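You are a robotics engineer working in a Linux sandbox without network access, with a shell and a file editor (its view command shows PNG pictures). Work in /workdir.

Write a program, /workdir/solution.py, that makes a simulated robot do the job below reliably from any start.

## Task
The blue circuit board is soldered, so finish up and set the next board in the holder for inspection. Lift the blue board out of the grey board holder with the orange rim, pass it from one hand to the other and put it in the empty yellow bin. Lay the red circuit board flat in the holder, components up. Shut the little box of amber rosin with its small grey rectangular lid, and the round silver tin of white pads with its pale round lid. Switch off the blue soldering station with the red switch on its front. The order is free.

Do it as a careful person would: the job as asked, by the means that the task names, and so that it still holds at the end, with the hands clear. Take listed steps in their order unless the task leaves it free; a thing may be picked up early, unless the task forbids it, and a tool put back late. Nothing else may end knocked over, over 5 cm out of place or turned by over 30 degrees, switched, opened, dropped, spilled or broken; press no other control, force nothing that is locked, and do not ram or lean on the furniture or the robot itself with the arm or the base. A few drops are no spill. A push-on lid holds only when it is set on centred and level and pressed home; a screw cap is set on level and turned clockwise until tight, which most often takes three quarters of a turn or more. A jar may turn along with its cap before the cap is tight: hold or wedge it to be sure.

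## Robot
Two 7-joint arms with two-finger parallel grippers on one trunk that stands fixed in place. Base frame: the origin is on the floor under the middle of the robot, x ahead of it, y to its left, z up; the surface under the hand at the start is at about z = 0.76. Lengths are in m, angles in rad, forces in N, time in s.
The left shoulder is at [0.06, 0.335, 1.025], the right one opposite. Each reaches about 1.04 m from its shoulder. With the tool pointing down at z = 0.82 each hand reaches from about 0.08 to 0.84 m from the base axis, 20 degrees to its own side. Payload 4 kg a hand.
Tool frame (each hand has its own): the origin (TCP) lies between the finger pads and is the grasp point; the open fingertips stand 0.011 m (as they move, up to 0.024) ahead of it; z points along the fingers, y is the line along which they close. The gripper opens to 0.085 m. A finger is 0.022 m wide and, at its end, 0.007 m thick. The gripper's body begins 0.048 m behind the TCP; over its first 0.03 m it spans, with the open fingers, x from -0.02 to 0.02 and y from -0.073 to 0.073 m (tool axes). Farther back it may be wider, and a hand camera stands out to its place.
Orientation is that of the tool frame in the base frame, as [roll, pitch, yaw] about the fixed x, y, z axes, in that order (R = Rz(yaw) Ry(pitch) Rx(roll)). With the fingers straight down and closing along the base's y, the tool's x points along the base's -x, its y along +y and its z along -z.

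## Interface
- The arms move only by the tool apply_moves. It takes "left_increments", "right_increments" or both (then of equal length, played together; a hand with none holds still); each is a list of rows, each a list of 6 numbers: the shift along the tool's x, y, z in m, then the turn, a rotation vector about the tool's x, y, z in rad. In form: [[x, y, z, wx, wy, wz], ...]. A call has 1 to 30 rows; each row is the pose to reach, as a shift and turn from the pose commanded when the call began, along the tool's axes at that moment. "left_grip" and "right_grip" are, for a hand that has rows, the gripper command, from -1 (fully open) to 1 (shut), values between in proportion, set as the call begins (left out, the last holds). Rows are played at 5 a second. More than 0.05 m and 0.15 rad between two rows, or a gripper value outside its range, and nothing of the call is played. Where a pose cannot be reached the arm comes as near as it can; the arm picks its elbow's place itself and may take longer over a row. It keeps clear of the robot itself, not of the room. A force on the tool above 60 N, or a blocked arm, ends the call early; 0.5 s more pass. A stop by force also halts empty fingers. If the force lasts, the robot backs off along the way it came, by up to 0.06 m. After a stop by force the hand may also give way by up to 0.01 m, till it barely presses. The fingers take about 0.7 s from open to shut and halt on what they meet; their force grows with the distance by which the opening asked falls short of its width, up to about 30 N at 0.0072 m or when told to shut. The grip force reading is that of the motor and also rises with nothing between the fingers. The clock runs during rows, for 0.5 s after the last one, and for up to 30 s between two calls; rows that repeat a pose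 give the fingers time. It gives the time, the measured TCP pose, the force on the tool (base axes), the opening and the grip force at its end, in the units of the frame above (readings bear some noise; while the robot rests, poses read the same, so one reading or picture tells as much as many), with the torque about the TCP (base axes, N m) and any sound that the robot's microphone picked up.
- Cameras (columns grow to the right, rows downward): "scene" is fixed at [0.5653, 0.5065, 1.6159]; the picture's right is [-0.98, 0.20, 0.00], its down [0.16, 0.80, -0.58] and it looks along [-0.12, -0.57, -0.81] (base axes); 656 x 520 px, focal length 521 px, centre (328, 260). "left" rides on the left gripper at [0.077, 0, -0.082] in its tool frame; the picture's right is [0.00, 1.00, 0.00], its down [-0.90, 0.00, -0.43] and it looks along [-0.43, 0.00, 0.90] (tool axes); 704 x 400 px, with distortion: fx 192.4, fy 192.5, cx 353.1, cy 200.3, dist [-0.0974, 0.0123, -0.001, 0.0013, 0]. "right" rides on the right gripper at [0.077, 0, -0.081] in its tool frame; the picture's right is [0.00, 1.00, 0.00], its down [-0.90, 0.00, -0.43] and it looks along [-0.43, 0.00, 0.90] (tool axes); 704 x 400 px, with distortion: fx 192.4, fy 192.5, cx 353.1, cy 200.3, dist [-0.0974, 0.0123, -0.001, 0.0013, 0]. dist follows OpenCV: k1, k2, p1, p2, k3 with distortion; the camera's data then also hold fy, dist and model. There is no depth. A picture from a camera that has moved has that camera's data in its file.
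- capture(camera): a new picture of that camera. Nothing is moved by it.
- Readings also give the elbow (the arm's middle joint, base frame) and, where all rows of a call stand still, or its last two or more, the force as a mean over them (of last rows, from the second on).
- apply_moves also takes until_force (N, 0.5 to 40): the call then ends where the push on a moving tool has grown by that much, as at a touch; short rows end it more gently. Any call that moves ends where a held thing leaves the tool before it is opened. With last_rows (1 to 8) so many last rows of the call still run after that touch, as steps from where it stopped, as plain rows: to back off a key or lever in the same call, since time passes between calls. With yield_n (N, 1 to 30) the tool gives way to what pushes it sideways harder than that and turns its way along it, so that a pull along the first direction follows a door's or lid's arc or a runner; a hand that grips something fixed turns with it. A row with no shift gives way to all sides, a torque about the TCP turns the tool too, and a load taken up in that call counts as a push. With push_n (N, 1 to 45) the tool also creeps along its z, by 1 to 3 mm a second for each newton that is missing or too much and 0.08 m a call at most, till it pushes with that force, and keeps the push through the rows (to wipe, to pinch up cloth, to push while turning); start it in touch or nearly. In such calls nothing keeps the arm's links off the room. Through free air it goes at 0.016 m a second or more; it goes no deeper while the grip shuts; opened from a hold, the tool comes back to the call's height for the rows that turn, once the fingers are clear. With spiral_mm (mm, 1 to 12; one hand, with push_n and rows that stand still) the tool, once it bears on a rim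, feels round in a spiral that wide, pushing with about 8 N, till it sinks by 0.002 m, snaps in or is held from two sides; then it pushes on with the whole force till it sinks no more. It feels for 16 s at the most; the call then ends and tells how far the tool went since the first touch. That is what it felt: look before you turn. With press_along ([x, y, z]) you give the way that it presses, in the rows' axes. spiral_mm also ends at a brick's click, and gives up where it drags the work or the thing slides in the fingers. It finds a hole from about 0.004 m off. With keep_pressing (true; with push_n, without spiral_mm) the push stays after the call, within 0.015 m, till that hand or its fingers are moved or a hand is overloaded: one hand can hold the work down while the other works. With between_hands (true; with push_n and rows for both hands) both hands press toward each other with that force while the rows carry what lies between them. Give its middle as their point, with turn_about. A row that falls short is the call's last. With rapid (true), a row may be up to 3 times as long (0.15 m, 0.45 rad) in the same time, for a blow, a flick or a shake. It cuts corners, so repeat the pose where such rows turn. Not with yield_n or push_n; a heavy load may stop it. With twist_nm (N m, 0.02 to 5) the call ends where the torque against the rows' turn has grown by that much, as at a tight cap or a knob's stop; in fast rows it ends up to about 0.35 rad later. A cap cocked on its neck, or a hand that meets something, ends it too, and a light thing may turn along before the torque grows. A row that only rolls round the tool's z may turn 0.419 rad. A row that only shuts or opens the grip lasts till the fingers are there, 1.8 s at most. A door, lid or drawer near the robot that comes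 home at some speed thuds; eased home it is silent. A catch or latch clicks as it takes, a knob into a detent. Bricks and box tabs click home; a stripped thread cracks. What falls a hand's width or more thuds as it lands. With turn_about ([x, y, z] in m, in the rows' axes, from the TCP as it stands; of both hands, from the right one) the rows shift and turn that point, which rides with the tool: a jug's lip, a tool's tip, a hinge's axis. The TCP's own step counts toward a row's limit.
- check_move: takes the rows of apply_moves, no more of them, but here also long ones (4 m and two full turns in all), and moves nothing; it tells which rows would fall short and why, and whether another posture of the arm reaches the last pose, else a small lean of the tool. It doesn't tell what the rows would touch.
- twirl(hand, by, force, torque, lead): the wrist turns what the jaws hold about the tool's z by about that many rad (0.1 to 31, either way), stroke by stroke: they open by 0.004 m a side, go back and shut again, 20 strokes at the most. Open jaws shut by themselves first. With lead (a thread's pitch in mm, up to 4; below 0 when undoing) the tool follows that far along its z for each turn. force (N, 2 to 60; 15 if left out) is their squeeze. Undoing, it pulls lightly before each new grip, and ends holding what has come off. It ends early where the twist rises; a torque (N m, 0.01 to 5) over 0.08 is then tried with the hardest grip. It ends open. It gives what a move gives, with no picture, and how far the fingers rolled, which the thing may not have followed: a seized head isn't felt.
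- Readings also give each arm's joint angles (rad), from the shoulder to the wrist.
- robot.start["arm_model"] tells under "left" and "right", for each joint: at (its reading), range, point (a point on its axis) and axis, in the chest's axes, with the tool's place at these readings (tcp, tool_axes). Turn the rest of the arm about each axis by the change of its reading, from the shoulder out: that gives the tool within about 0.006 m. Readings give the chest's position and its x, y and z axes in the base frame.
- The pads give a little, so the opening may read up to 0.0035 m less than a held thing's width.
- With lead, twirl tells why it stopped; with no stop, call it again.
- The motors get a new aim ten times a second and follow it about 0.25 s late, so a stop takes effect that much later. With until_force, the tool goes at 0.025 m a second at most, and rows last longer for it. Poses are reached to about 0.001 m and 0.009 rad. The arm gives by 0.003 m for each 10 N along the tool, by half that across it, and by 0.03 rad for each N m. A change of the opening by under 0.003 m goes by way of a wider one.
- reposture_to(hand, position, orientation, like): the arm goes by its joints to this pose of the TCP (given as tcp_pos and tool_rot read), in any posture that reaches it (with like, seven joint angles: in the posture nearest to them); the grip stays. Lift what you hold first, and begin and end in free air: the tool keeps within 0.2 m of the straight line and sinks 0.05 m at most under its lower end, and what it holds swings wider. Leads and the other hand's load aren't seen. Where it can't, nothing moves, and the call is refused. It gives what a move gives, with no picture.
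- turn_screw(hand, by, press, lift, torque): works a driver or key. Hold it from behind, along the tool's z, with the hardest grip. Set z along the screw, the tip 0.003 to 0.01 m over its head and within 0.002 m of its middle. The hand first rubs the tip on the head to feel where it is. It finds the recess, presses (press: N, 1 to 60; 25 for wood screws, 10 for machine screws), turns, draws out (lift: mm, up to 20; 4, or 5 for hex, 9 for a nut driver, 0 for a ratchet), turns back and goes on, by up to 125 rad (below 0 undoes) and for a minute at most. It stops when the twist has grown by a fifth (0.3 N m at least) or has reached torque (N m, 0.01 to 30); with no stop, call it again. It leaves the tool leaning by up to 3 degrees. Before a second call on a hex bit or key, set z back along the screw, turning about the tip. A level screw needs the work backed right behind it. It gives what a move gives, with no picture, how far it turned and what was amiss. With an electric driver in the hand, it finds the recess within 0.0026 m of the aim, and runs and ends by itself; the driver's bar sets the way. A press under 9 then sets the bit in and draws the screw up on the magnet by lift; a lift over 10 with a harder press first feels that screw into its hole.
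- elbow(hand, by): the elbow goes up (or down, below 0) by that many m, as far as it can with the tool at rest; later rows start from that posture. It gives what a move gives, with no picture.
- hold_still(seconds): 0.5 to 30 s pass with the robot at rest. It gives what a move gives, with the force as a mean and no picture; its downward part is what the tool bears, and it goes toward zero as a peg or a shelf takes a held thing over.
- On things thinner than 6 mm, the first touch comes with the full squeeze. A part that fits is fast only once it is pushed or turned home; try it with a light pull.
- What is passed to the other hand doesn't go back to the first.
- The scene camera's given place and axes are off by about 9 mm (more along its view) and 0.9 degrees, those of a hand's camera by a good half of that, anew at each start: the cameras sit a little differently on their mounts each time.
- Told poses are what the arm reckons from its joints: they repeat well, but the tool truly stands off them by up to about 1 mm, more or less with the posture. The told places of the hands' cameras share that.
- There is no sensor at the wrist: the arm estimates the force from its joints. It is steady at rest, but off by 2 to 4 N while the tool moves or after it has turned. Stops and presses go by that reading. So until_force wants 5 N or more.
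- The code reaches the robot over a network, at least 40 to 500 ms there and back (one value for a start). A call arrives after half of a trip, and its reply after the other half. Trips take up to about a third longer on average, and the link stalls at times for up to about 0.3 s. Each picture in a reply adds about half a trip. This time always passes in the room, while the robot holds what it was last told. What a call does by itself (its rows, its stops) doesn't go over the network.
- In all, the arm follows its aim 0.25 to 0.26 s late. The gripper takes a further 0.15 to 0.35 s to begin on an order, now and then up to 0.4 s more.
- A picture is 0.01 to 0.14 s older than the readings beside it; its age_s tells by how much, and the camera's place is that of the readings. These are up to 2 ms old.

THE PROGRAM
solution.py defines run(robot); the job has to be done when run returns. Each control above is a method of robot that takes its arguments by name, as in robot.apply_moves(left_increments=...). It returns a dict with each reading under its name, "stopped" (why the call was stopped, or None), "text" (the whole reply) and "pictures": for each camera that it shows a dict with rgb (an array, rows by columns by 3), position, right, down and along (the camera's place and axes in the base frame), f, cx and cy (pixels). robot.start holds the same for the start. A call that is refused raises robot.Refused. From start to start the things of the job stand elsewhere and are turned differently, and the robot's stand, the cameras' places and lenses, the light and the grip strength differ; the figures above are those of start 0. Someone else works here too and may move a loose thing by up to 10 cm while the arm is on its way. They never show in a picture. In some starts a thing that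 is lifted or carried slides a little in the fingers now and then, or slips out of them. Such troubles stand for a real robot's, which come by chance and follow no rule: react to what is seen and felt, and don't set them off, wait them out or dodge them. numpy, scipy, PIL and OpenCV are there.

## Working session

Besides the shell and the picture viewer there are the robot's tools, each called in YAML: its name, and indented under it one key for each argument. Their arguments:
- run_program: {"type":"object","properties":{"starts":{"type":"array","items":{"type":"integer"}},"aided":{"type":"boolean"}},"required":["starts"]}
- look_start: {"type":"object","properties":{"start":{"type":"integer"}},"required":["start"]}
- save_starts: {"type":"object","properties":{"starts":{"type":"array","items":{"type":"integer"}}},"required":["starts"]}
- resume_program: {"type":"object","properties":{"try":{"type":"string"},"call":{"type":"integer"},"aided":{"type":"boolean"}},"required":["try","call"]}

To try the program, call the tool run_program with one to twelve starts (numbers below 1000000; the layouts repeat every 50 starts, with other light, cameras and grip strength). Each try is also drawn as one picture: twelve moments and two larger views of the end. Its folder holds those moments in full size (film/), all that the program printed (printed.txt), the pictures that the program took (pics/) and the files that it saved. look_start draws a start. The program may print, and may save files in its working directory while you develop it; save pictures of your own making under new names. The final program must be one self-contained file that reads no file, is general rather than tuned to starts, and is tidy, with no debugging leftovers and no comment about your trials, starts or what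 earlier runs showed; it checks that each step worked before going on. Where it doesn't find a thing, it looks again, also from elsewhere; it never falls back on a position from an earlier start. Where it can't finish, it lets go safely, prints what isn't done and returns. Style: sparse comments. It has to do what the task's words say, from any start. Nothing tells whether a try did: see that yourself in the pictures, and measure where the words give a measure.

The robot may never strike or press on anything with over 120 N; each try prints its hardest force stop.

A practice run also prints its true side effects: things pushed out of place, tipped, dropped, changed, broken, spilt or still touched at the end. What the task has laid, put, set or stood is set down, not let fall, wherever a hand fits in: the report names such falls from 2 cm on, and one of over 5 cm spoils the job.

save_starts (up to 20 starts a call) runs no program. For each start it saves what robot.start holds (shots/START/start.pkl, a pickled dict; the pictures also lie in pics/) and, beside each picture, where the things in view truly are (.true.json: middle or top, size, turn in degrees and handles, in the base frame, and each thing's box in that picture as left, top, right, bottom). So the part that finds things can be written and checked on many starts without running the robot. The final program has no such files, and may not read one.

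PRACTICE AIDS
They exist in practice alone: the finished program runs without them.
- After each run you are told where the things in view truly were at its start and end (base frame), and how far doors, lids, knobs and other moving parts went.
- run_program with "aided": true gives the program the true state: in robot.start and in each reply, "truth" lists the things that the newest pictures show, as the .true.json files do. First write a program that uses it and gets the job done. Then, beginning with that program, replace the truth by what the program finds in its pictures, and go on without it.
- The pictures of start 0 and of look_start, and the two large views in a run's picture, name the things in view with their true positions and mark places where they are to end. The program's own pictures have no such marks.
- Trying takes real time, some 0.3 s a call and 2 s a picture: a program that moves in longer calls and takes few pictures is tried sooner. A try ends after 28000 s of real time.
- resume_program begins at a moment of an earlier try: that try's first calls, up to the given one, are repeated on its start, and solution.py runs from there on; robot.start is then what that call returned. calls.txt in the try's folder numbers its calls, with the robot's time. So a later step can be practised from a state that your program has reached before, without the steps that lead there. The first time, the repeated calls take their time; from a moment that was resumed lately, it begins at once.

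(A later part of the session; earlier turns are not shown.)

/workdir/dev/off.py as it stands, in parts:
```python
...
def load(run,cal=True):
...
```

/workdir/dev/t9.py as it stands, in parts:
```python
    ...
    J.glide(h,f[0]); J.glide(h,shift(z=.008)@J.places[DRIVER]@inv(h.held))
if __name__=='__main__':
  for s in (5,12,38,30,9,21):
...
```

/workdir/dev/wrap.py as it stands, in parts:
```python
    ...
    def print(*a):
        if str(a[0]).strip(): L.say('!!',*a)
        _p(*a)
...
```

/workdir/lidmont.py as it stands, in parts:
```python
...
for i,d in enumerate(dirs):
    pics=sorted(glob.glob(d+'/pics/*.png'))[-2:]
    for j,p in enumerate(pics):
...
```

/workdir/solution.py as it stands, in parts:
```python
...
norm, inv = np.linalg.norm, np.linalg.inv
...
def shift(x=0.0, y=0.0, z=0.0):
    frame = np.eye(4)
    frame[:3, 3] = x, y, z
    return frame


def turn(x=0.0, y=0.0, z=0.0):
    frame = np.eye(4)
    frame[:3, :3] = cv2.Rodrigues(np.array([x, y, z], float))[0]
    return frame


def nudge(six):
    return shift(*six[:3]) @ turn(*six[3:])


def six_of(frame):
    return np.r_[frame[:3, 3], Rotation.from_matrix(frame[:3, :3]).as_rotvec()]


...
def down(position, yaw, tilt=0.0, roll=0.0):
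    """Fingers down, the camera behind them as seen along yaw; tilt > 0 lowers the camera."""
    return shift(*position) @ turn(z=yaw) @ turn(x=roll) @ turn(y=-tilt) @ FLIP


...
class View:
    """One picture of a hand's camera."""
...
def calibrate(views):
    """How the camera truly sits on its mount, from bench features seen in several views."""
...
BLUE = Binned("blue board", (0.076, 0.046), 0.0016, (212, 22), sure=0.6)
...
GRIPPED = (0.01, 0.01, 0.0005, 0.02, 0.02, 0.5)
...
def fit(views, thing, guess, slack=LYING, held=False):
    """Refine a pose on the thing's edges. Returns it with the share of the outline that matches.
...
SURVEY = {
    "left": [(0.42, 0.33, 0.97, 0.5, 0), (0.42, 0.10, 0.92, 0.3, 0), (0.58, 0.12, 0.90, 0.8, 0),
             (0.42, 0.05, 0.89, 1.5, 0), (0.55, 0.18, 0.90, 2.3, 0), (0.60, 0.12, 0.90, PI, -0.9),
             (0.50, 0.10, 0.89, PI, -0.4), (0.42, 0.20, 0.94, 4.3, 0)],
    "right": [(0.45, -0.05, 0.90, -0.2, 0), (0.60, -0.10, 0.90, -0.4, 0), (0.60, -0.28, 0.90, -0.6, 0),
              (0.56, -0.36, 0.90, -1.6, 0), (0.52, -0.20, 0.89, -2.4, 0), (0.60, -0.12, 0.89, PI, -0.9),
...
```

View /workdir/v/a.png

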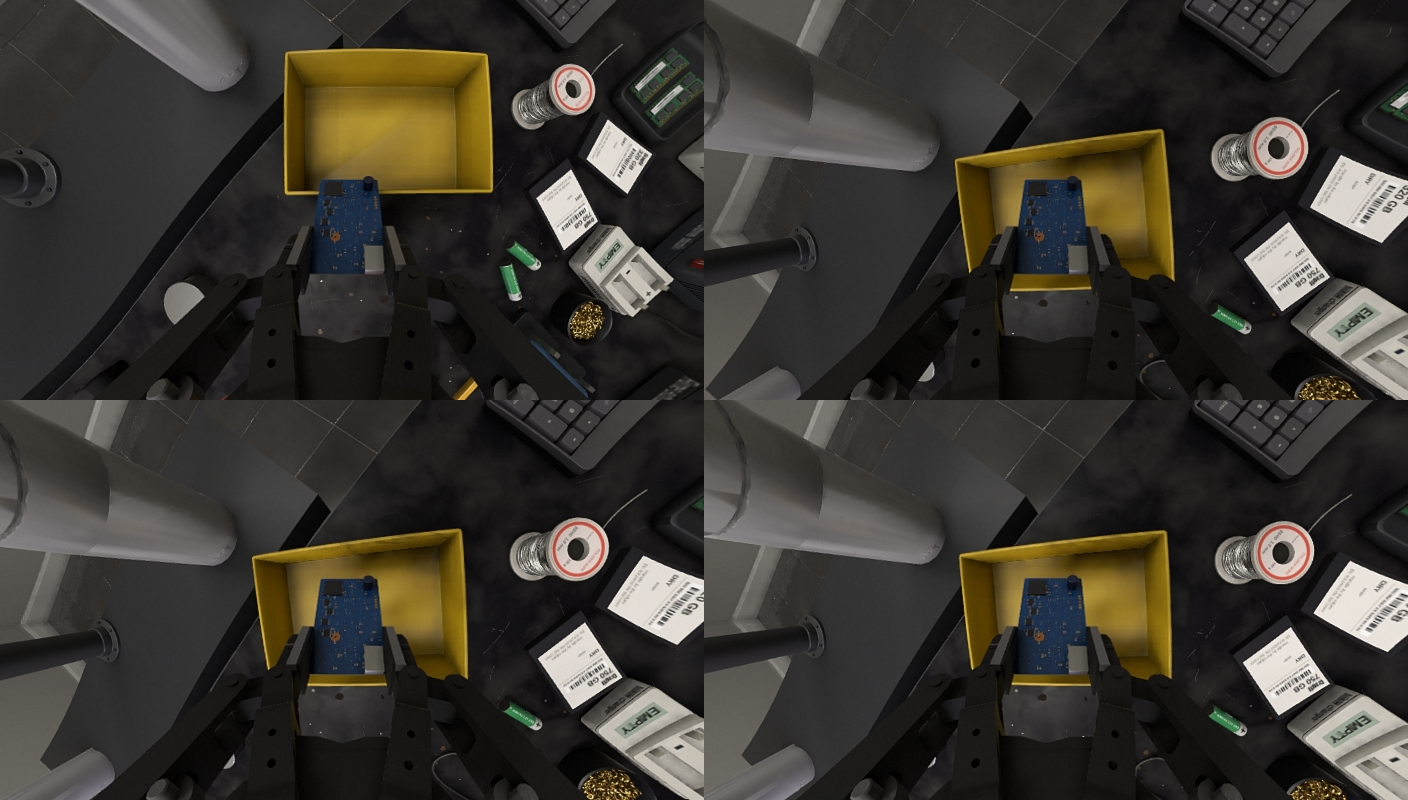

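```bash
cd /workdir && sed -n 290,628p solution.py
```

```text
class View:
    """One picture of a hand's camera."""

    def __init__(self, hand, picture):
        self.hand, self.tool, self.width = hand, hand.pose, hand.width
        axes = np.array([picture[name] for name in ("right", "down", "along")]).T
        self.told = shift(*picture["position"])
        self.told[:3, :3] = Rotation.from_matrix(axes).as_matrix()
        self.lens = np.array([[picture["f"], 0, picture["cx"]], [0, picture["fy"], picture["cy"]], [0, 0, 1]])
        self.distortion = np.array(picture["dist"], float)
        rgb = np.asarray(picture["rgb"], np.float32)
        cast = np.median((rgb / (rgb.mean(2, keepdims=True) + 1e-3))[:240:4, ::4], (0, 1))
        self.rgb = rgb / np.clip(cast, 0.8, 1.2)
        self.take_mount()

    def take_mount(self):
        self.frame = self.told @ nudge(self.hand.mount)
        self.open = np.zeros(self.rgb.shape[:2], np.float32)
        self.open[3:int(self.project(at(self.tool, (0.02, 0, -0.048)))[1]), 3:-3] = 1
        for side in (-1, 1):
            levels = finger_points(self.width, side)
            for pair in zip(levels, levels[1:]):
                self.hide(at(self.tool, np.vstack(pair)))

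    def hide(self, points):
        hull = cv2.convexHull(np.round(self.project(points)).astype(np.int32))
        cv2.fillConvexPoly(self.open, hull, 0)
        cv2.polylines(self.open, [hull], True, 0, 5)

    def project(self, points):
        x, y, z = np.moveaxis(at(inv(self.frame), points), -1, 0)
        z = np.maximum(z, np.hypot(x, y) / 3.2 + 1e-9)
        x, y = x / z, y / z
        k1, k2, p1, p2, k3 = self.distortion
        r = x * x + y * y
        gain = 1 + r * (k1 + r * (k2 + r * k3))
        bent = np.stack([x * gain + 2 * p1 * x * y + p2 * (r + 2 * x * x),
                         y * gain + 2 * p2 * x * y + p1 * (r + 2 * y * y)], -1)
        return bent * np.diag(self.lens)[:2] + self.lens[:2, 2]

    def detail(self, points):
        sight = points - at(self.frame)
        return (abs(sight[..., 2]) + 0.01) / norm(sight, axis=-1) ** 3

    def rays(self, pixels):
        """Unit rays in the camera's frame."""
        flat = cv2.undistortPointsIter(np.array(pixels, float).reshape(-1, 1, 2), self.lens, self.distortion,
                                       None, None, (3, 60, 1e-9)).reshape(-1, 2)
        rays = np.c_[flat, np.ones(len(flat))]
        return rays / norm(rays, axis=1, keepdims=True)


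def sample(image, pixels):
    return cv2.remap(image, pixels.astype(np.float32), None, cv2.INTER_LINEAR)


def grid(plane, half, cell):
    x, y = (np.arange(-round(h / cell), round(h / cell) + 1) * cell for h in np.broadcast_to(half, 2))
    return at(plane, np.stack(np.broadcast_arrays(x[:, None], y, 0.0), -1))


def fuse(views, points, feature):
    """A feature of the colours at these points, as a mean in which near and square-on views count most."""
    total = weights = 0
    for view in views:
        pixels = view.project(points)
        weight = sample(view.open, pixels) * view.detail(points) ** 1.5
        total, weights = total + feature(sample(view.rgb, pixels)) * weight, weights + weight
    return (total / np.where(weights > 0, weights, np.nan)).astype(np.float32)


def calibrate(views):
    """How the camera truly sits on its mount, from bench features seen in several views."""
    sift, features, pairs = cv2.SIFT_create(contrastThreshold=0.02), [], []
    for view in views:
        eye = view.frame
        cell = (eye[2, 3] - TABLE) / 250
        points = grid(shift(*at(eye, (0, 0, 200 * cell))[:2], TABLE + 0.005), 350 * cell, cell)
        pixels = view.project(points)
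        top = np.clip(sample(view.rgb.mean(2), pixels), 0, 255).astype(np.uint8)
        mask = sample(cv2.erode(view.open, np.ones((25, 25))), pixels).astype(np.uint8)
        keys, codes = sift.detectAndCompute(top, mask)
        if len(keys) > 10:
            places = points[0, 0] + np.array([(key.pt[1] - 0.25, key.pt[0] - 0.25, 0) for key in keys]) * cell
            features.append((view.told, places, view.rays(view.project(places)), codes))
    for index, (eye, places, rays, codes) in enumerate(features):
        for eye2, places2, rays2, codes2 in features[:index]:
            same = np.array([(a.queryIdx, a.trainIdx) for a, b in cv2.BFMatcher().knnMatch(codes, codes2, k=2)
                             if a.distance < 0.7 * b.distance
                             and norm(places[a.queryIdx] - places2[a.trainIdx]) < 0.03])
            if len(same) > 5 and norm(at(eye) - at(eye2)) > 0.03:
                pairs.append((eye, rays[same[:, 0]], eye2, rays2[same[:, 1]]))

    def misses(mount):
        out = [mount[:3] * 60, mount[3:] * 30]
        for eye, rays, eye2, rays2 in pairs:
            eye, eye2 = eye @ nudge(mount), eye2 @ nudge(mount)
            a, b, base = rays @ eye[:3, :3].T, rays2 @ eye2[:3, :3].T, at(eye2) - at(eye)
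            spread = np.hypot(norm(np.cross(base, a), axis=1), norm(np.cross(base, b), axis=1))
            out.append(200 * np.cross(a, b) @ base / spread)
        return np.concatenate(out)

    rough = least_squares(misses, np.zeros(6), loss="soft_l1", x_scale=0.01)
    fine = least_squares(misses, rough.x, loss="cauchy", f_scale=0.3, x_scale=0.01)
    if (abs(fine.fun) < 0.6).sum() < 100:
        raise Setback("the camera's mount could not be measured")
    return fine.x


# ---------------------------------------------------------------- things

class Thing:
    """A rectangle or disc of one colour, `top` above the thing's underside.

    hue is (degrees, spread), or None for what is merely paler than the bench. Where the sides
    have that colour too, it reaches down to the height `skirt`. The thing counts as seen when
    the share `sure` of its outline matches; of each side, the middle share `straight` is used.
    """

    def __init__(self, name, size, top, hue=None, skirt=None, body=None, sure=0.8, straight=(0.8, 0.8)):
        self.name, self.top, self.hue, self.sure, self.straight = name, top, hue, sure, straight
        self.round = np.isscalar(size)
        self.half = np.broadcast_to(size, 2) / 2
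        self.skirt = top if skirt is None else skirt
        self.body = np.array(body or (*2 * self.half, top))
        self.hull = self.outline(32)[0] * 1.1

    def outline(self, count):
        """Points on the edge and their outward normals."""
        if self.round:
            angles = np.arange(count) * 2 * PI / count
            normals = np.c_[np.cos(angles), np.sin(angles), np.zeros(count)]
            return normals * self.half[0], normals
        along = np.tile(np.linspace(-1, 1, count // 4), 4)[:, None] * (*self.straight, 0)
        normals = np.repeat([(1.0, 0, 0), (0, 1, 0), (-1, 0, 0), (0, -1, 0)], count // 4, axis=0)
        return (normals + along * normals[:, [1, 0, 2]]) * (*self.half, 0), normals

    def strength(self, rgb):
        if self.hue is None:
            return rgb.min(-1)
        hue, saturation, value = cv2.split(cv2.cvtColor(rgb, cv2.COLOR_RGB2HSV))
        off = abs((hue - self.hue[0] + 180) % 360 - 180)
        return np.clip(2.5 - 2 * off / self.hue[1], 0, 1) * saturation * value

    def strength_in_glare(self, rgb):
        return self.strength(rgb) + (0 if self.hue is None else np.maximum(rgb.min(-1) - 140, 0))

    def likeness(self, rgb):
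        if self.hue is None:
            return 2.5 * np.log(self.strength(rgb) + 8)
        return np.clip((self.strength(rgb) / (rgb.max(-1) + 15) - 0.12) / 0.25, 0, 1)

    def distance(self, pose, points):
        local = at(inv(pose @ shift(z=self.body[2] / 2)), points)
        beyond = abs(local) - self.body / 2
        if self.round:
            radial = (norm(local[..., :2] / self.body[:2], axis=-1) - 0.5) * self.body[0]
            beyond = np.stack([radial, beyond[..., 2]], -1)
        return norm(np.maximum(beyond, 0), axis=-1) + np.minimum(beyond.max(-1), 0)


class Binned(Thing):
    """A thing that may lie on the bin's yellow, which would eat into its own colour at the edge."""

    def strength_in_glare(self, rgb):
        return super().strength_in_glare(rgb) - BIN.strength(rgb)


class Faceted(Thing):
    """A thing with faces in deep shade: its edge is where the colour ends, however dark."""

    def strength_in_glare(self, rgb):
        return 100 * self.strength(rgb) / (rgb.max(-1) + 30)


BLUE = Binned("blue board", (0.076, 0.046), 0.0016, (212, 22), sure=0.6)
RED = Thing("red board", (0.0693, 0.0525), 0.0016, (358, 18), sure=0.55)
HOLDER = Thing("board holder", (0.0922, 0.0617), 0.020, (40, 26), skirt=0.017, body=(0.11, 0.08, 0.026), sure=0.65)
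BIN = Thing("yellow bin", (0.18, 0.125), 0.06, (49, 13), skirt=0.0, sure=0.7)
TIN = Thing("tin", 0.0591, 0.022, body=(0.063, 0.063, 0.026), sure=0.6)
TIN_LID = Thing("tin lid", 0.0625, 0.003, sure=0.7)
ROSIN = Thing("rosin box", (0.031, 0.0139), 0.0125, (28, 18), body=(0.034, 0.017, 0.013))
ROSIN_LID = Thing("rosin lid", (0.0337, 0.0168), 0.004)
STATION = Thing("soldering station", (0.135, 0.112), 0.09, (208, 22), skirt=0.002, body=(0.17, 0.115, 0.095), sure=0.5)
SWITCH = Thing("red switch", (0.021, 0.0125), 0.004, (0, 20), sure=0.6)
MONITOR = Thing("monitor", (0.024, 0.452), 0.28)
FOOT = Thing("monitor's foot", 0.162, 0.0105, body=(0.162, 0.214, 0.0105))
NECK = Thing("monitor's neck", (0.026, 0.06), 0.19)
ASHTRAY = Thing("ashtray", 0.083, 0.094, sure=0.5)
CARTON = Thing("carton", (0.062, 0.048), 0.018, sure=0.6)
DRIVER = Faceted("screwdriver", (0.093, 0.0175), 0.0105, (9, 12), skirt=0.0055, body=(0.092, 0.018, 0.016),
                 sure=0.55, straight=(0.66, 0.25))
DRIVER_TIP = (0.102, 0.0, 0.008)
DRIVER.hull = np.array([(x, radius * np.sin(a), 0.008 + radius * np.cos(a)) for x in np.linspace(-0.042, 0.102, 16)
                        for radius in [0.008 if x < 0.05 else 0.002] for a in np.arange(4) * PI / 2])

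CARRIED = (BLUE, RED, TIN_LID, ROSIN_LID, ROSIN, DRIVER)
BED = 0.014
BIN_FLOOR = 0.004


def scan(views, thing, plane, half, count=5):
    """The likeliest poses of the thing on a plane, by how well its outline shows."""
    cell = max(0.0015, thing.half[0] / 20)
    picture = fuse(views, grid(plane @ shift(z=thing.top), half + thing.half[0] * 1.5, cell), thing.likeness)
    picture = cv2.GaussianBlur(picture, (0, 0), 0.7)
    points, normals = thing.outline(24)
    pad = int(norm(thing.half) / cell) + 3
    padded = np.pad(picture, pad, mode="edge")

    def seen_at(offsets):
        return [padded[i:i + picture.shape[0], j:j + picture.shape[1]]
                for i, j in np.round(offsets[:, :2] / cell).astype(int) + pad]

    best, yaws = np.full(picture.shape, -9.0), np.zeros(picture.shape)
    for yaw in [0.0] if thing.round else np.arange(0, PI, 1.75 * cell / thing.half[0]):
        inner, outer = (seen_at(at(turn(z=yaw), points + side * 1.5 * cell * normals)) for side in (-1, 1))
        steps = [cv2.patchNaNs(np.minimum(a - b, 1 + 0.05 * (a - b)), 0.15) for a, b in zip(inner, outer)]
        sides = np.array([sum(steps[k:k + 3]) / 3 for k in range(0, 24, 3)])
        score = 0.7 * sides.mean(0) + 0.3 * sides.min(0)
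        yaws[score > best] = yaw
        best = np.maximum(best, score)
    peaks = np.argwhere((best == ndimage.maximum_filter(best, 11)) & (best > 0.2))
    peaks = sorted(peaks, key=lambda peak: -best[tuple(peak)])[:count]
    return [plane @ shift(*(peak - np.array(picture.shape) // 2) * cell) @ turn(z=yaws[tuple(peak)]) for peak in peaks]


def find_edges(view, thing, pose, span):
    """Outline points in view, where their edge lies in the picture, its normal, and whether there is one."""
    points, normals = thing.outline(64)
    facing = ((at(inv(pose) @ view.frame) - points) * normals).sum(1) > 0
    points[:, 2] = np.where(facing, thing.skirt, thing.top)
    pixels = view.project(at(pose, points))
    along = view.project(at(pose, points + 1e-4 * np.cross((0, 0, 1), normals))) - pixels
    along /= norm(along, axis=1, keepdims=True) + 1e-12
    outward = along[:, ::-1] * (-1, 1)
    offsets = np.arange(-span - 2, span + 2.1, 0.25)
    line = pixels[:, None] + offsets[:, None] * outward[:, None]
    profile = thing.strength_in_glare(sum(sample(view.rgb, line + k * along[:, None]) for k in (-1, 0, 1)) / 3)
    fall = profile[:, :-8] - profile[:, 8:]
    level = profile[:, :-8] + profile[:, 8:] if thing.hue is None else profile.max(1, keepdims=True)
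    contrast = (fall / (level + 25))[:, 4:-4]
    window = contrast.argmax(1)[:, None] + np.arange(9)
    weights = np.take_along_axis(np.maximum(fall, 1e-3), window, 1) ** 2
    found = (weights * offsets[window + 4]).sum(1) / weights.sum(1)
    shown = sample(view.open, pixels[None])[0] > 0.99
    return points[shown], (pixels + found[:, None] * outward)[shown], outward[shown], contrast.max(1)[shown] > 0.05


LYING = (0.02, 0.02, 0.0003, 0.001, 0.001, 0.5)
MOUNTED = (0.02, 0.02, 0.004, 0.001, 0.001, 0.5)
ASKEW = (0.02, 0.02, 0.004, 0.1, 0.1, 0.5)
GRIPPED = (0.01, 0.01, 0.0005, 0.02, 0.02, 0.5)
# pixels by which a whole view may be off
VIEW_ERRORS = np.array(list(itertools.product((-1.2, -0.6, 0, 0.6, 1.2), repeat=2)))


def fit(views, thing, guess, slack=LYING, held=False):
    """Refine a pose on the thing's edges. Returns it with the share of the outline that matches.

    A held thing's pose is in the tool frame. slack tells how far each of its six ways may give.
    """
    carriers = [view.tool if held else np.eye(4) for view in views]
    change = np.zeros(6)

    def misses(six):
        return [((view.project(at(carrier @ guess @ nudge(six), points)) - pixels) * normals).sum(1)[real]
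                for view, carrier, (points, pixels, normals, real) in zip(views, carriers, edges)]

    def cost(six):
        return np.r_[np.arctan(np.concatenate(misses(six)) * 2 / span) * span / 2, six / slack]

    for span in (max(3, 70 * thing.half[0]), 2.5, 1.5):
        edges = [find_edges(view, thing, carrier @ guess @ nudge(change), span)
                 for view, carrier in zip(views, carriers)]
        change = least_squares(cost, change, x_scale=0.01, max_nfev=12).x
    matching = shown = 0
    for miss, (_, _, normals, real) in zip(misses(change), edges):
        counts = (abs(miss + VIEW_ERRORS @ normals[real].T) < max(0.9, 25 * thing.half[0])).sum(1)
        matching += (counts - 0.1 * len(real) * VIEW_ERRORS.any(1)).max()
        shown += len(real)
    return guess @ nudge(change), matching / max(shown, 32)


def lid_in_fingers(view, lid, held):
    """A held lid's pose as this camera sees it: midway between the fingers, and where its ends show best.

    In the hand's shade the lid may be paler or darker than what lies behind it.
    """
    shade = np.log(view.rgb + 8)
    flank = view.tool @ shift(0.011, 0, tip(view.width) - 0.012) @ turn(y=PI / 2)
    fingers = grid(flank, (0.01, view.width / 2 + 0.013), 0.00025)
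    edges = abs(ndimage.gaussian_filter1d(sample(shade, view.project(fingers)).mean((0, 2)), 2, order=1)) ** 0.5
    mirrored = np.convolve(edges - edges.mean(), edges - edges.mean())[len(edges) - 25:len(edges) + 24]
    held = shift(y=(mirrored.argmax() - 24) * 0.000125 - held[1, 3]) @ held
    points, normals = lid.outline(64)
    near, far = (side * normals @ held[0, :3] > 0.7 for side in (1, -1))
    ends = [[points[end] + (0, 0, z) + gap * normals[end] for gap in (-0.0007, 0.0007)]
            for end, z in ((far, lid.top), (near, lid.top), (near, 0))]

    def contrast(x):
        pairs = [sample(shade, view.project(at(view.tool @ shift(x) @ held, end))) for end in ends]
        steps = [norm(np.median(inner - outer, axis=0)) for inner, outer in pairs]
        return np.log1p(np.array(steps) / 0.06) @ (2, 1, 1) - 60 * abs(x)
    return shift(max(np.arange(-40, 41) * 0.00025, key=contrast)) @ held


def best_views(views, pose):
    """The views that show the pose best. They are all one hand's, as the two arms never quite agree."""
    def worth(view):
        return view.detail(at(pose)) * sample(view.open, view.project(at(pose))[None, None])[0, 0]
    ranked = sorted(views, key=worth)
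    return max(([view for view in ranked if view.hand.side == side][-3:] for side in ("left", "right")),
               key=lambda some: (sum(map(worth, some)), len(some)))


def search(views, thing, plane, half, slack=LYING):
    """The best pose of the thing within `half` of the plane's origin, with its matching share."""
    fits = [fit(best_views(views, guess), thing, guess, slack) for guess in scan(views, thing, plane, np.array(half))]
    ranked = [(share - 0.06 * rank, rank) for rank, (_, share) in enumerate(fits)]
    return fits[max(ranked)[1]] if fits else (None, 0.0)


def capacitor(board):
    return np.array([0.009 - board.half[0], board.half[1] - 0.008, 0.0])


def right_way_round(views, thing, pose):
    """An outline leaves a half turn open: a board's pale socket or the screwdriver's shaft settles it."""
    def paleness(spot, half):
        return fuse(best_views(views, pose), grid(spot, half, 0.001), lambda rgb: np.log(rgb[..., 1] + 8))

    def mark(frame):
        if thing is not DRIVER:
            return np.nanmean(paleness(frame @ shift(*thing.half - 0.009, 0.005), 0.002))
        across = np.median(np.nan_to_num(paleness(frame @ shift(0.068, 0, 0.008), (0.018, 0.01)), nan=4.0), axis=0)
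        return (across[4:-4] - np.maximum(across[:-8], across[8:])).max()
    return max((pose, pose @ turn(z=PI)), key=mark)
```

```bash
cd /workdir && sed -n 670,785p solution.py; sed -n 817,948p solution.py; cat mk.sh; ls src *.py *.sh
```

```text
class Bench:
    def __init__(self, robot):
        readings = dict(robot.start)
        self.left, self.right = self.hands = Hand(robot, "left", readings), Hand(robot, "right", readings)
        self.places = {}

    def rise(self, hand, z):
        if hand.pose[2, 3] < z - 0.002:
            if MONITOR in self.places and MONITOR.distance(
                    self.places[MONITOR], at(at_height(hand.aim, z), hand_points(hand.width))).min() < 0.004:
                hand.move(shift(z=0.012) @ backed(hand.aim, 0.06), 0.01)
            hand.play(hand.line(at_height(hand.aim, z), 0.03))

    def untwist(self, hand):
        """Low work lets the arm twist; set that right well clear of everything."""
        if abs(hand.angles[[2, 4]]).max() > 1.0 and not hand.load:
            self.rise(hand, SAFE)
            clear = np.r_[0.48, hand.chain.shoulder[1] / 2, 1.02]
            hand.play([shift(*way) @ hand.aim for way in np.linspace(0, clear - at(hand.aim), 15)])
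            for posture in hand.chain.unwinding(hand.angles, down(clear, PI)):
                if not hand.take_posture(hand.chain.forward(posture)[0], posture):
                    break

    def park(self, hand):
        self.untwist(hand)
        if not hand.is_at(PARK[hand.side], 0.01):
            self.rise(hand, 0.96)
            hand.swing(PARK[hand.side])
        if abs(hand.angles[[2, 4]]).max() > 0.5:
            hand.reposture(PARK[hand.side], 0.2)

    def use(self, hand):
        self.park(self.left if hand is self.right else self.right)
        return hand

    def hand_for(self, *things):
        for hand in self.hands:
            if hand.load in things:
                return hand
        spots = np.array([at(self.whereabouts(thing)) for thing in things])
        return self.use(min(self.hands, key=lambda hand: abs(norm(spots - hand.chain.shoulder, axis=1) - 0.53).max()))

    def clearance(self, frames, width, ignore=(), load=np.zeros((0, 3))):
        """The least distance between the known things and a hand at any of these poses."""
        shape = np.vstack([hand_points(width), load])
        points = np.vstack([at(frame, shape) for frame in frames])
        low, high = points.min(0), points.max(0)
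        near = [(thing, pose) for thing, pose in self.places.items() if thing not in ignore
                and norm((np.clip(pose[:3, 3], low, high) - pose[:3, 3])[:2]) < norm(thing.body[:2]) / 2 + 0.03]
        return min([thing.distance(pose, points).min() for thing, pose in near] + [0.03])

    def travel(self, hand, goal, opening=None):
        """Bring an empty hand to the goal from above."""
        self.untwist(hand)
        self.rise(hand, SAFE)
        above = at_height(goal, max(SAFE, goal[2, 3]))
        if self.clearance(hand.line(above, 0.03), hand.width) < 0.005:
            for frame in (hand.aim, above):
                hand.move(shift(x=-0.1) @ frame, 0.04)
        hand.swing(above)
        hand.move(goal, opening=opening)

    def carry(self, hand, goal):
        """Bring the load to the goal, no higher and no farther round than it takes to clear what is in the way."""
        lows = [TABLE + 0.04 + frame[2, 3] - at(frame, hand.load_points)[:, 2].min() for frame in (hand.aim, goal)]

        def route(back, extra):
            begin, end = (at_height(frame, max(frame[2, 3], low + extra)) for frame, low in zip((hand.aim, goal), lows))
            return [begin, shift(-back) @ begin, shift(-back) @ end, end] if back else [begin, end]

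        def room(stops):
            frames = [frame for a, b in zip(stops, stops[1:]) for frame in hand.line(b, 0.015, begin=a)]
            return min(round(self.clearance(frames, hand.width, (hand.load,), hand.load_points), 3), 0.008)

        begin, *stops = max((route(back, extra) for back in (0, 0.1) for extra in np.arange(0, 0.09, 0.01)), key=room)
        hand.move(begin)
        for stop in stops:
            hand.swing(stop)
        hand.move(goal)

    def look(self, hand):
        return View(hand, hand.call("capture", camera=hand.side)["pictures"][hand.side])

    def masked(self, view):
        """The view without what the load and the monitor hide."""
        if view.hand.load:
            view.hide(at(view.tool, view.hand.load_points))
        if MONITOR in self.places:
            for y in np.linspace(-0.95, 0.95, 20):
                block = np.array(list(itertools.product((-1, 1), (y - 0.05, y + 0.05), (0, 0.04, 0.1))))
                view.hide(at(self.places[MONITOR], block * (*MONITOR.half, 1)))
        return view

    def note_monitor(self, views):
        monitor = find_monitor(views)
        if monitor is not None:
            self.places[MONITOR] = monitor
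            self.places[FOOT] = at_height(monitor @ shift(-0.028), TABLE)
            self.places[NECK] = at_height(monitor @ shift(0.033), TABLE)

    def survey(self, hand):
        """Picture the bench from many sides; the first time, also measure the camera's mount."""
        self.untwist(self.use(hand))
        self.rise(hand, SAFE)
        if not hand.load:
            hand.grip(0.085)
        views = []
        for *position, yaw, tilt in SURVEY[hand.side]:
            hand.swing(down(position, yaw, tilt))
            views.append(self.masked(self.look(hand)))
        if not hand.survey:
            hand.mount = calibrate(views)
            for view in views:
                view.take_mount()
        hand.survey = views

    def whereabouts(self, thing):
        """Where the thing was last seen; a thing that is lost is sought all over the bench."""
        for hand in sorted(self.hands, key=lambda hand: hand.is_at(PARK[hand.side], 0.01)):
            if thing not in self.places:
                self.survey(hand)
                self.recognise(hand.survey, thing, *WHOLE_BENCH, askew=True)
        if thing not in self.places:
            raise Setback(f"the {thing.name} is nowhere to be seen")
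        return self.places[thing]

    def viewpoints(self, hand, spot, yaw):
        """Two poses side by side from which the camera sees the spot, as near to this yaw as may be."""
        homeward = (hand.chain.shoulder - spot)[:2] / norm((hand.chain.shoulder - spot)[:2])
        for back in (0, 0.04, -0.04, 0.08, -0.08, 0.12, 0.17):
            for swing in (0, 0.4, -0.4, 0.9, -0.9, 1.5, -1.5, 2.3, -2.3):
                middle = down((*spot[:2] + back * homeward, SAFE), yaw + swing) @ shift(x=-0.06 if hand.load else 0)
                pair = [middle @ shift(y=-0.03), middle @ shift(y=0.03)]
                if at(inv(middle), spot)[0] > -0.015 and self.clearance(pair, 0.085) > 0.012 and hand.reaches(*pair):
                    return pair
        raise Setback("there is no place to look from")

    def inspect(self, hand, spot, yaw=None):
        views = []
        for frame in self.viewpoints(hand, spot, hand.chain.split(hand.aim)[5] if yaw is None else yaw):
            self.travel(hand, frame, None if hand.load else 0.085)
            views.append(self.masked(self.look(hand)))
        return views

    def locate(self, hand, thing, yaw=None):
        """Look at the thing closely; if it is not there, look from another side, then everywhere."""
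        yaw = hand.chain.split(hand.aim)[5] if yaw is None else yaw
        for _ in range(2):
            spot = at(self.whereabouts(thing))
            self.use(hand)
            for swing in (0.0, 1.6):
                views = self.inspect(hand, spot, yaw + swing)
                pose = self.recognise(views, thing, spot[:2], 0.13, askew=True)
                if pose is not None and norm((at(pose) - spot)[:2]) > 0.02:
                    views = self.inspect(hand, at(pose), yaw + swing)
                    pose = self.recognise(views, thing, at(pose)[:2], 0.03, askew=True)
                if pose is not None:
                    return pose, views
            del self.places[thing]
        raise Setback(f"the {thing.name} could not be made out")

    def choose(self, hand, frames, width, ignore=(), extra=None):
        """Index of the reachable pose with the most room around it and the least turning to get there."""
        now = hand.chain.split(hand.aim)[5]
        costs = []
        for index, frame in enumerate(frames):
            inside = self.in_bin(frame) and self.fits_in_bin(at(frame, hand_points(width)))
            room = self.clearance([frame, at_height(frame, SAFE)], width, (*ignore, BIN) if inside else ignore)
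            cost = 0.05 * abs(hand.chain.split(frame)[5] - now) + 100 * max(0.0, 0.015 - room)
            costs.append((cost + (extra[index] if extra else 0), index, room))
        for _, index, room in sorted(costs):
            if room > -0.002 and hand.reaches(frames[index], at_height(frames[index], SAFE - 0.02)):
                return index
        return None

    def pick(self, hand, thing, grips, opening, width, costs=None):
        """Take the thing by one of the grips: tool poses in its frame, for the fingers shut on it."""
        def best_grip(pose):
            index = self.choose(hand, [pose @ grip for grip in grips], opening, (thing, HOLDER), costs)
            return None if index is None else grips[index]

        grip = best_grip(self.whereabouts(thing))
        pose, views = self.locate(hand, thing, None if grip is None else hand.chain.split(self.places[thing] @ grip)[5])
        grip = best_grip(pose)
        if grip is None:
            raise Setback(f"the {thing.name} cannot be reached")
        self.travel(hand, shift(z=0.03) @ pose @ grip, opening)
        views.append(self.look(hand))
        if fit(views[-1:], thing, pose)[1] < 0.7 * thing.sure:
            raise Setback(f"the {thing.name} is no longer where it was")
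        pose = self.places[thing] = fit(views, thing, pose)[0]

        hand.settle(shift(z=0.009) @ pose @ grip)
        goal = shift(z=-0.009) @ hand.aim
        growth = tip(width) - tip(opening)
        if hand.feel(shift(z=-growth - (0.004 if thing.hue is None else 0.001)) @ goal):
            goal = at_height(goal, hand.pose[2, 3] + growth + 0.0004)
        hand.move(goal)
        if hand.pose[2, 3] > (pose @ grip)[2, 3] + 0.0025:
            raise Setback(f"the fingers met something beside the {thing.name}")
        if abs(hand.grip(0) - width) > 0.003:
            hand.grip(opening)
            raise Setback(f"the fingers missed the {thing.name}")
        hand.load, hand.held, hand.held_width = thing, inv(hand.pose) @ pose, hand.width
        hand.move(shift(z=0.012) @ hand.aim, 0.005)

    def check_load(self, hand):
        """False if the load is gone; it is then taken to lie under the hand."""
        if hand.load and hand.width < hand.held_width - 0.004:
            pose = hand.pose @ hand.held
            self.places[hand.load] = shift(*at(pose)[:2], TABLE) @ turn(z=yaw_of(pose))
            hand.load = None
        return hand.load is not None

    def measure_load(self, hand, view):
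        """Find how the load sits in the fingers now."""
        thing = hand.load
        if not self.check_load(hand):
            raise Setback(f"the {thing.name} has slipped out")
        if thing in (TIN_LID, ROSIN_LID):
            hand.held = lid_in_fingers(view, thing, hand.held)
            return
        best, best_share = hand.held, 0.0
        for angle, x in itertools.product((0, 0.1, -0.1, 0.22, -0.22), (0, 0.004, -0.004)):
            held, share = fit([view], thing, shift(x) @ turn(z=angle) @ hand.held, GRIPPED, held=True)
            if share > best_share + 0.1:
                best, best_share = held, share
        if best_share > 0.4:
            hand.held = best

    def let_go(self, hand):
        self.places[hand.load] = hand.pose @ hand.held
        hand.load = None
        hand.grip(hand.width + 0.011)
        hand.play(hand.line(shift(z=0.03) @ hand.aim, 0.008))

    def put_back(self, hand):
        """Set the load down where it was taken from."""
        goal = self.places[hand.load] @ inv(hand.held)
        self.carry(hand, shift(z=0.015) @ goal)
        hand.land(goal, 0.035)
        self.let_go(hand)


# ---------------------------------------------------------------- fetching from under the monitor

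SHAFT_SLOPES = ((0.0085, 0.15), (0.009, 0.11), (0.0095, 0.225), (0.011, 0.195))  # height at the box, slant

cd /workdir; if [ "$1" = final ]; then cat src/[a-z]_*.py > solution.py; else cat src/[a-z]_*.py dev/log.py dev/wrap.py $1 > solution.py; fi; python3 -c "import solution"
ed.py
endmont.py
ev.sh
lg.sh
lidmont.py
mk.sh
mont.py
pic.py
pr.sh
rel.py
res.py
solution.py
st.py
summ.py

src:
a_geometry.py
b_hand.py
c_camera.py
d_things.py
e_bench.py
f_fetch.py
g_job.py
```

```bash
cd /workdir && cat > binheld.py <<'EOF'
import sys,glob,json,types,itertools,numpy as np
from PIL import Image
from multiprocessing import Pool
import solution as S
from solution import *
take = down((0.022, 0, 0.001), 0, -0.95) @ shift(z=-0.009)
def pic(p):
    j=json.load(open(p[:-4]+'.json')); j['rgb']=np.array(Image.open(p).convert('RGB')); return j
def told(j):
    F=shift(*j['position']); F[:3,:3]=Rotation.from_matrix(np.array([j[n] for n in('right','down','along')]).T).as_matrix(); return F
def views_of(d):
    ps=[p for p in sorted(glob.glob(d+'/pics/*_left.png')) if '000_' not in p]
    js=[pic(p) for p in ps]
    n=len(SURVEY['left'])
    mounts=[six_of(inv(down(s[:3],*s[3:]))@told(j)) for s,j in zip(SURVEY['left'],js)]
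    M=nudge(np.median(mounts,0))
    hand=types.SimpleNamespace(side='left',mount=np.zeros(6),width=0.085,pose=None)
    def view(j,w):
        hand.pose=told(j)@inv(M); hand.width=w
        return View(hand,j)
    hand.mount=calibrate([view(j,0.085) for j in js[:n]])
    allp=sorted(glob.glob(d+'/pics/*.png'))
    k=[i for i,p in enumerate(ps) if p.replace(p[-12:],'%03d_right.png'%(int(p[-12:-9])-1)) in allp][-1]
    return ps[k+1],view(js[k+1],0.045)
def one(d):
    p,v=views_of(d)
    H=inv(take)
    best,bs,ba=H,0,None
    for angle,x in itertools.product((0,0.1,-0.1,0.22,-0.22),(0,0.004,-0.004)):
        h,s=fit([v],BLUE,shift(x)@turn(z=angle)@H,GRIPPED,held=True)
        if (angle,x)==(0,0): s0=s
        if s>bs+0.1: best,bs,ba=h,s,(angle,x)
    h,s=fit([v],BLUE,H,(0.01,0.001,0.003,0.01,0.1,0.02),held=True)
    f=lambda h:np.round(six_of(inv(H)@h)*(1000,1000,1000,57,57,57),1)
    return f"{p[5:]} s0 {s0:.2f} best {bs:.2f} {ba} {f(best)} | edge {s:.2f} {f(h)}"
if __name__=='__main__':
    np.set_printoptions(suppress=True)
    with Pool(4) as P:
        for r in P.map(one,sorted(sum((glob.glob(f'runs/{r}_start*') for r in sys.argv[1:]),[]))): print(r)
EOF
nproc; timeout 550 python3 binheld.py 041 042
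```

```text
2
041_start40/pics/233_left.png s0 0.90 best 0.90 (0, 0) [-1.   1.  -0.1  0.1 -0.  -0.5] | edge 0.90 [-1.1  0.9 -0.5  0.   0.4 -0.4]
041_start41/pics/245_left.png s0 0.90 best 0.90 (0, 0) [ 0.2  0.3 -0.2  0.1 -0.7 -0.4] | edge 0.88 [ 0.1  0.4 -0.5  0.  -0.6 -0.2]
041_start42/pics/252_left.png s0 0.73 best 0.73 (0, 0) [ 1.7  0.2 -0.2 -0.1 -1.1 -0.6] | edge 0.77 [ 2.   0.3 -0.  -0.1 -3.7 -0.5]
041_start43/pics/224_left.png s0 0.88 best 0.88 (0, 0) [-0.1  0.2 -0.1  0.1  0.  -0. ] | edge 0.88 [-0.2  0.2 -0.6  0.   0.5  0.2]
041_start44/pics/240_left.png s0 0.98 best 0.98 (0, 0) [-0.4  0.7  0.  -0.   0.1  0.5] | edge 0.94 [-0.4  0.6  0.1  0.   0.1  0.2]
041_start45/pics/230_left.png s0 0.94 best 0.94 (0, 0) [-0.6  0.2 -0.5 -0.1 -1.1 -0.5] | edge 0.92 [-0.9  0.2 -1.6 -0.   0.  -0.3]
041_start46/pics/236_left.png s0 0.94 best 0.94 (0, 0) [-1.2 -0.2 -0.7  0.2 -2.7 -0.7] | edge 0.96 [-1.7 -0.1 -2.9 -0.1 -1.4 -0.6]
041_start47/pics/231_left.png s0 0.94 best 0.94 (0, 0) [-1.2  0.5 -0.1  0.   0.4 -0.3] | edge 0.96 [-1.6  0.5 -1.3  0.   1.5 -0.2]
041_start48/pics/240_left.png s0 0.85 best 0.85 (0, 0) [-0.2  0.6 -0.2  0.  -0.8 -0. ] | edge 0.85 [-0.3  0.6 -0.6  0.  -0.6 -0. ]
041_start49/pics/241_left.png s0 0.74 best 0.74 (0, 0) [-1.4  0.6 -0.8  0.2 -3.1  0.2] | edge 0.96 [-1.8  0.5 -2.8 -0.  -3.4 -0.2]
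042_start250/pics/240_left.png s0 0.92 best 0.92 (0, 0) [-1.2  0.3 -0.3  0.1 -0.6  0. ] | edge 0.88 [-1.4  0.3 -1.   0.   0.   0.1]
042_start251/pics/239_left.png s0 0.70 best 0.96 (0, -0.004) [-2.1  0.1 -3.5 -0.1 -1.4 -0.6] | edge 0.94 [-2.   0.1 -3.1 -0.1 -2.1 -0.5]
042_start253/pics/239_left.png s0 0.88 best 0.88 (0, 0) [-0.7  0.3 -0.3 -0.1 -0.4  0.1] | edge 0.88 [-0.8  0.3 -1.   0.   0.3 -0. ]
042_start254/pics/229_left.png s0 0.92 best 0.92 (0, 0) [-1.7  0.3 -0.3  0.  -0.5 -0.1] | edge 0.90 [-1.9  0.3 -1.   0.   0.2 -0.1]
042_start256/pics/223_left.png s0 0.49 best 0.84 (-0.1, -0.004) [-1.7 -0.  -3.7  4.7 -2.7 -0.2] | edge 0.94 [-1.4  0.3 -3.6  0.  -5.   0.1]
042_start258/pics/230_left.png s0 0.88 best 0.88 (0, 0) [-1.9  1.   0.   0.  -0.5  0.6] | edge 0.88 [-1.8  0.9  0.5  0.1 -0.9  0.4]
042_start261/pics/229_left.png s0 0.92 best 0.92 (0, 0) [ 0.8 -0.  -0.  -0.   0.  -0. ] | edge 0.92 [ 0.8 -0.1 -0.1 -0.   0.1 -0.1]
042_start264/pics/224_left.png s0 0.90 best 0.90 (0, 0) [-0.4  0.7 -0.1  0.1 -0.6  0.1] | edge 0.94 [-0.4  0.7  0.1  0.  -1.   0.1]
042_start265/pics/230_left.png s0 0.90 best 0.90 (0, 0) [-0.2  0.1 -0.1 -0.1  0.1 -0.5] | edge 0.90 [-0.3  0.1 -0.6 -0.   0.7 -0.4]
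042_start266/pics/232_left.png s0 0.94 best 0.94 (0, 0) [-0.9  0.2 -0.1 -0.1  0.2 -0.7] | edge 0.96 [-1.1  0.3 -0.8 -0.   1.1 -0.6]
042_start269/pics/230_left.png s0 0.40 best 0.52 (-0.1, -0.004) [ 4.8 -0.3 -3.5  4.8 -0.4 -3.6] | edge 0.85 [ -0.8   0.6  -4.1   0.  -10.4  -0.3]
042_start272/pics/255_left.png s0 0.98 best 0.98 (0, 0) [-0.9  0.4 -0.3  0.1 -0.5 -0.9] | edge 0.98 [-1.2  0.4 -1.3  0.   0.6 -0.6]
```

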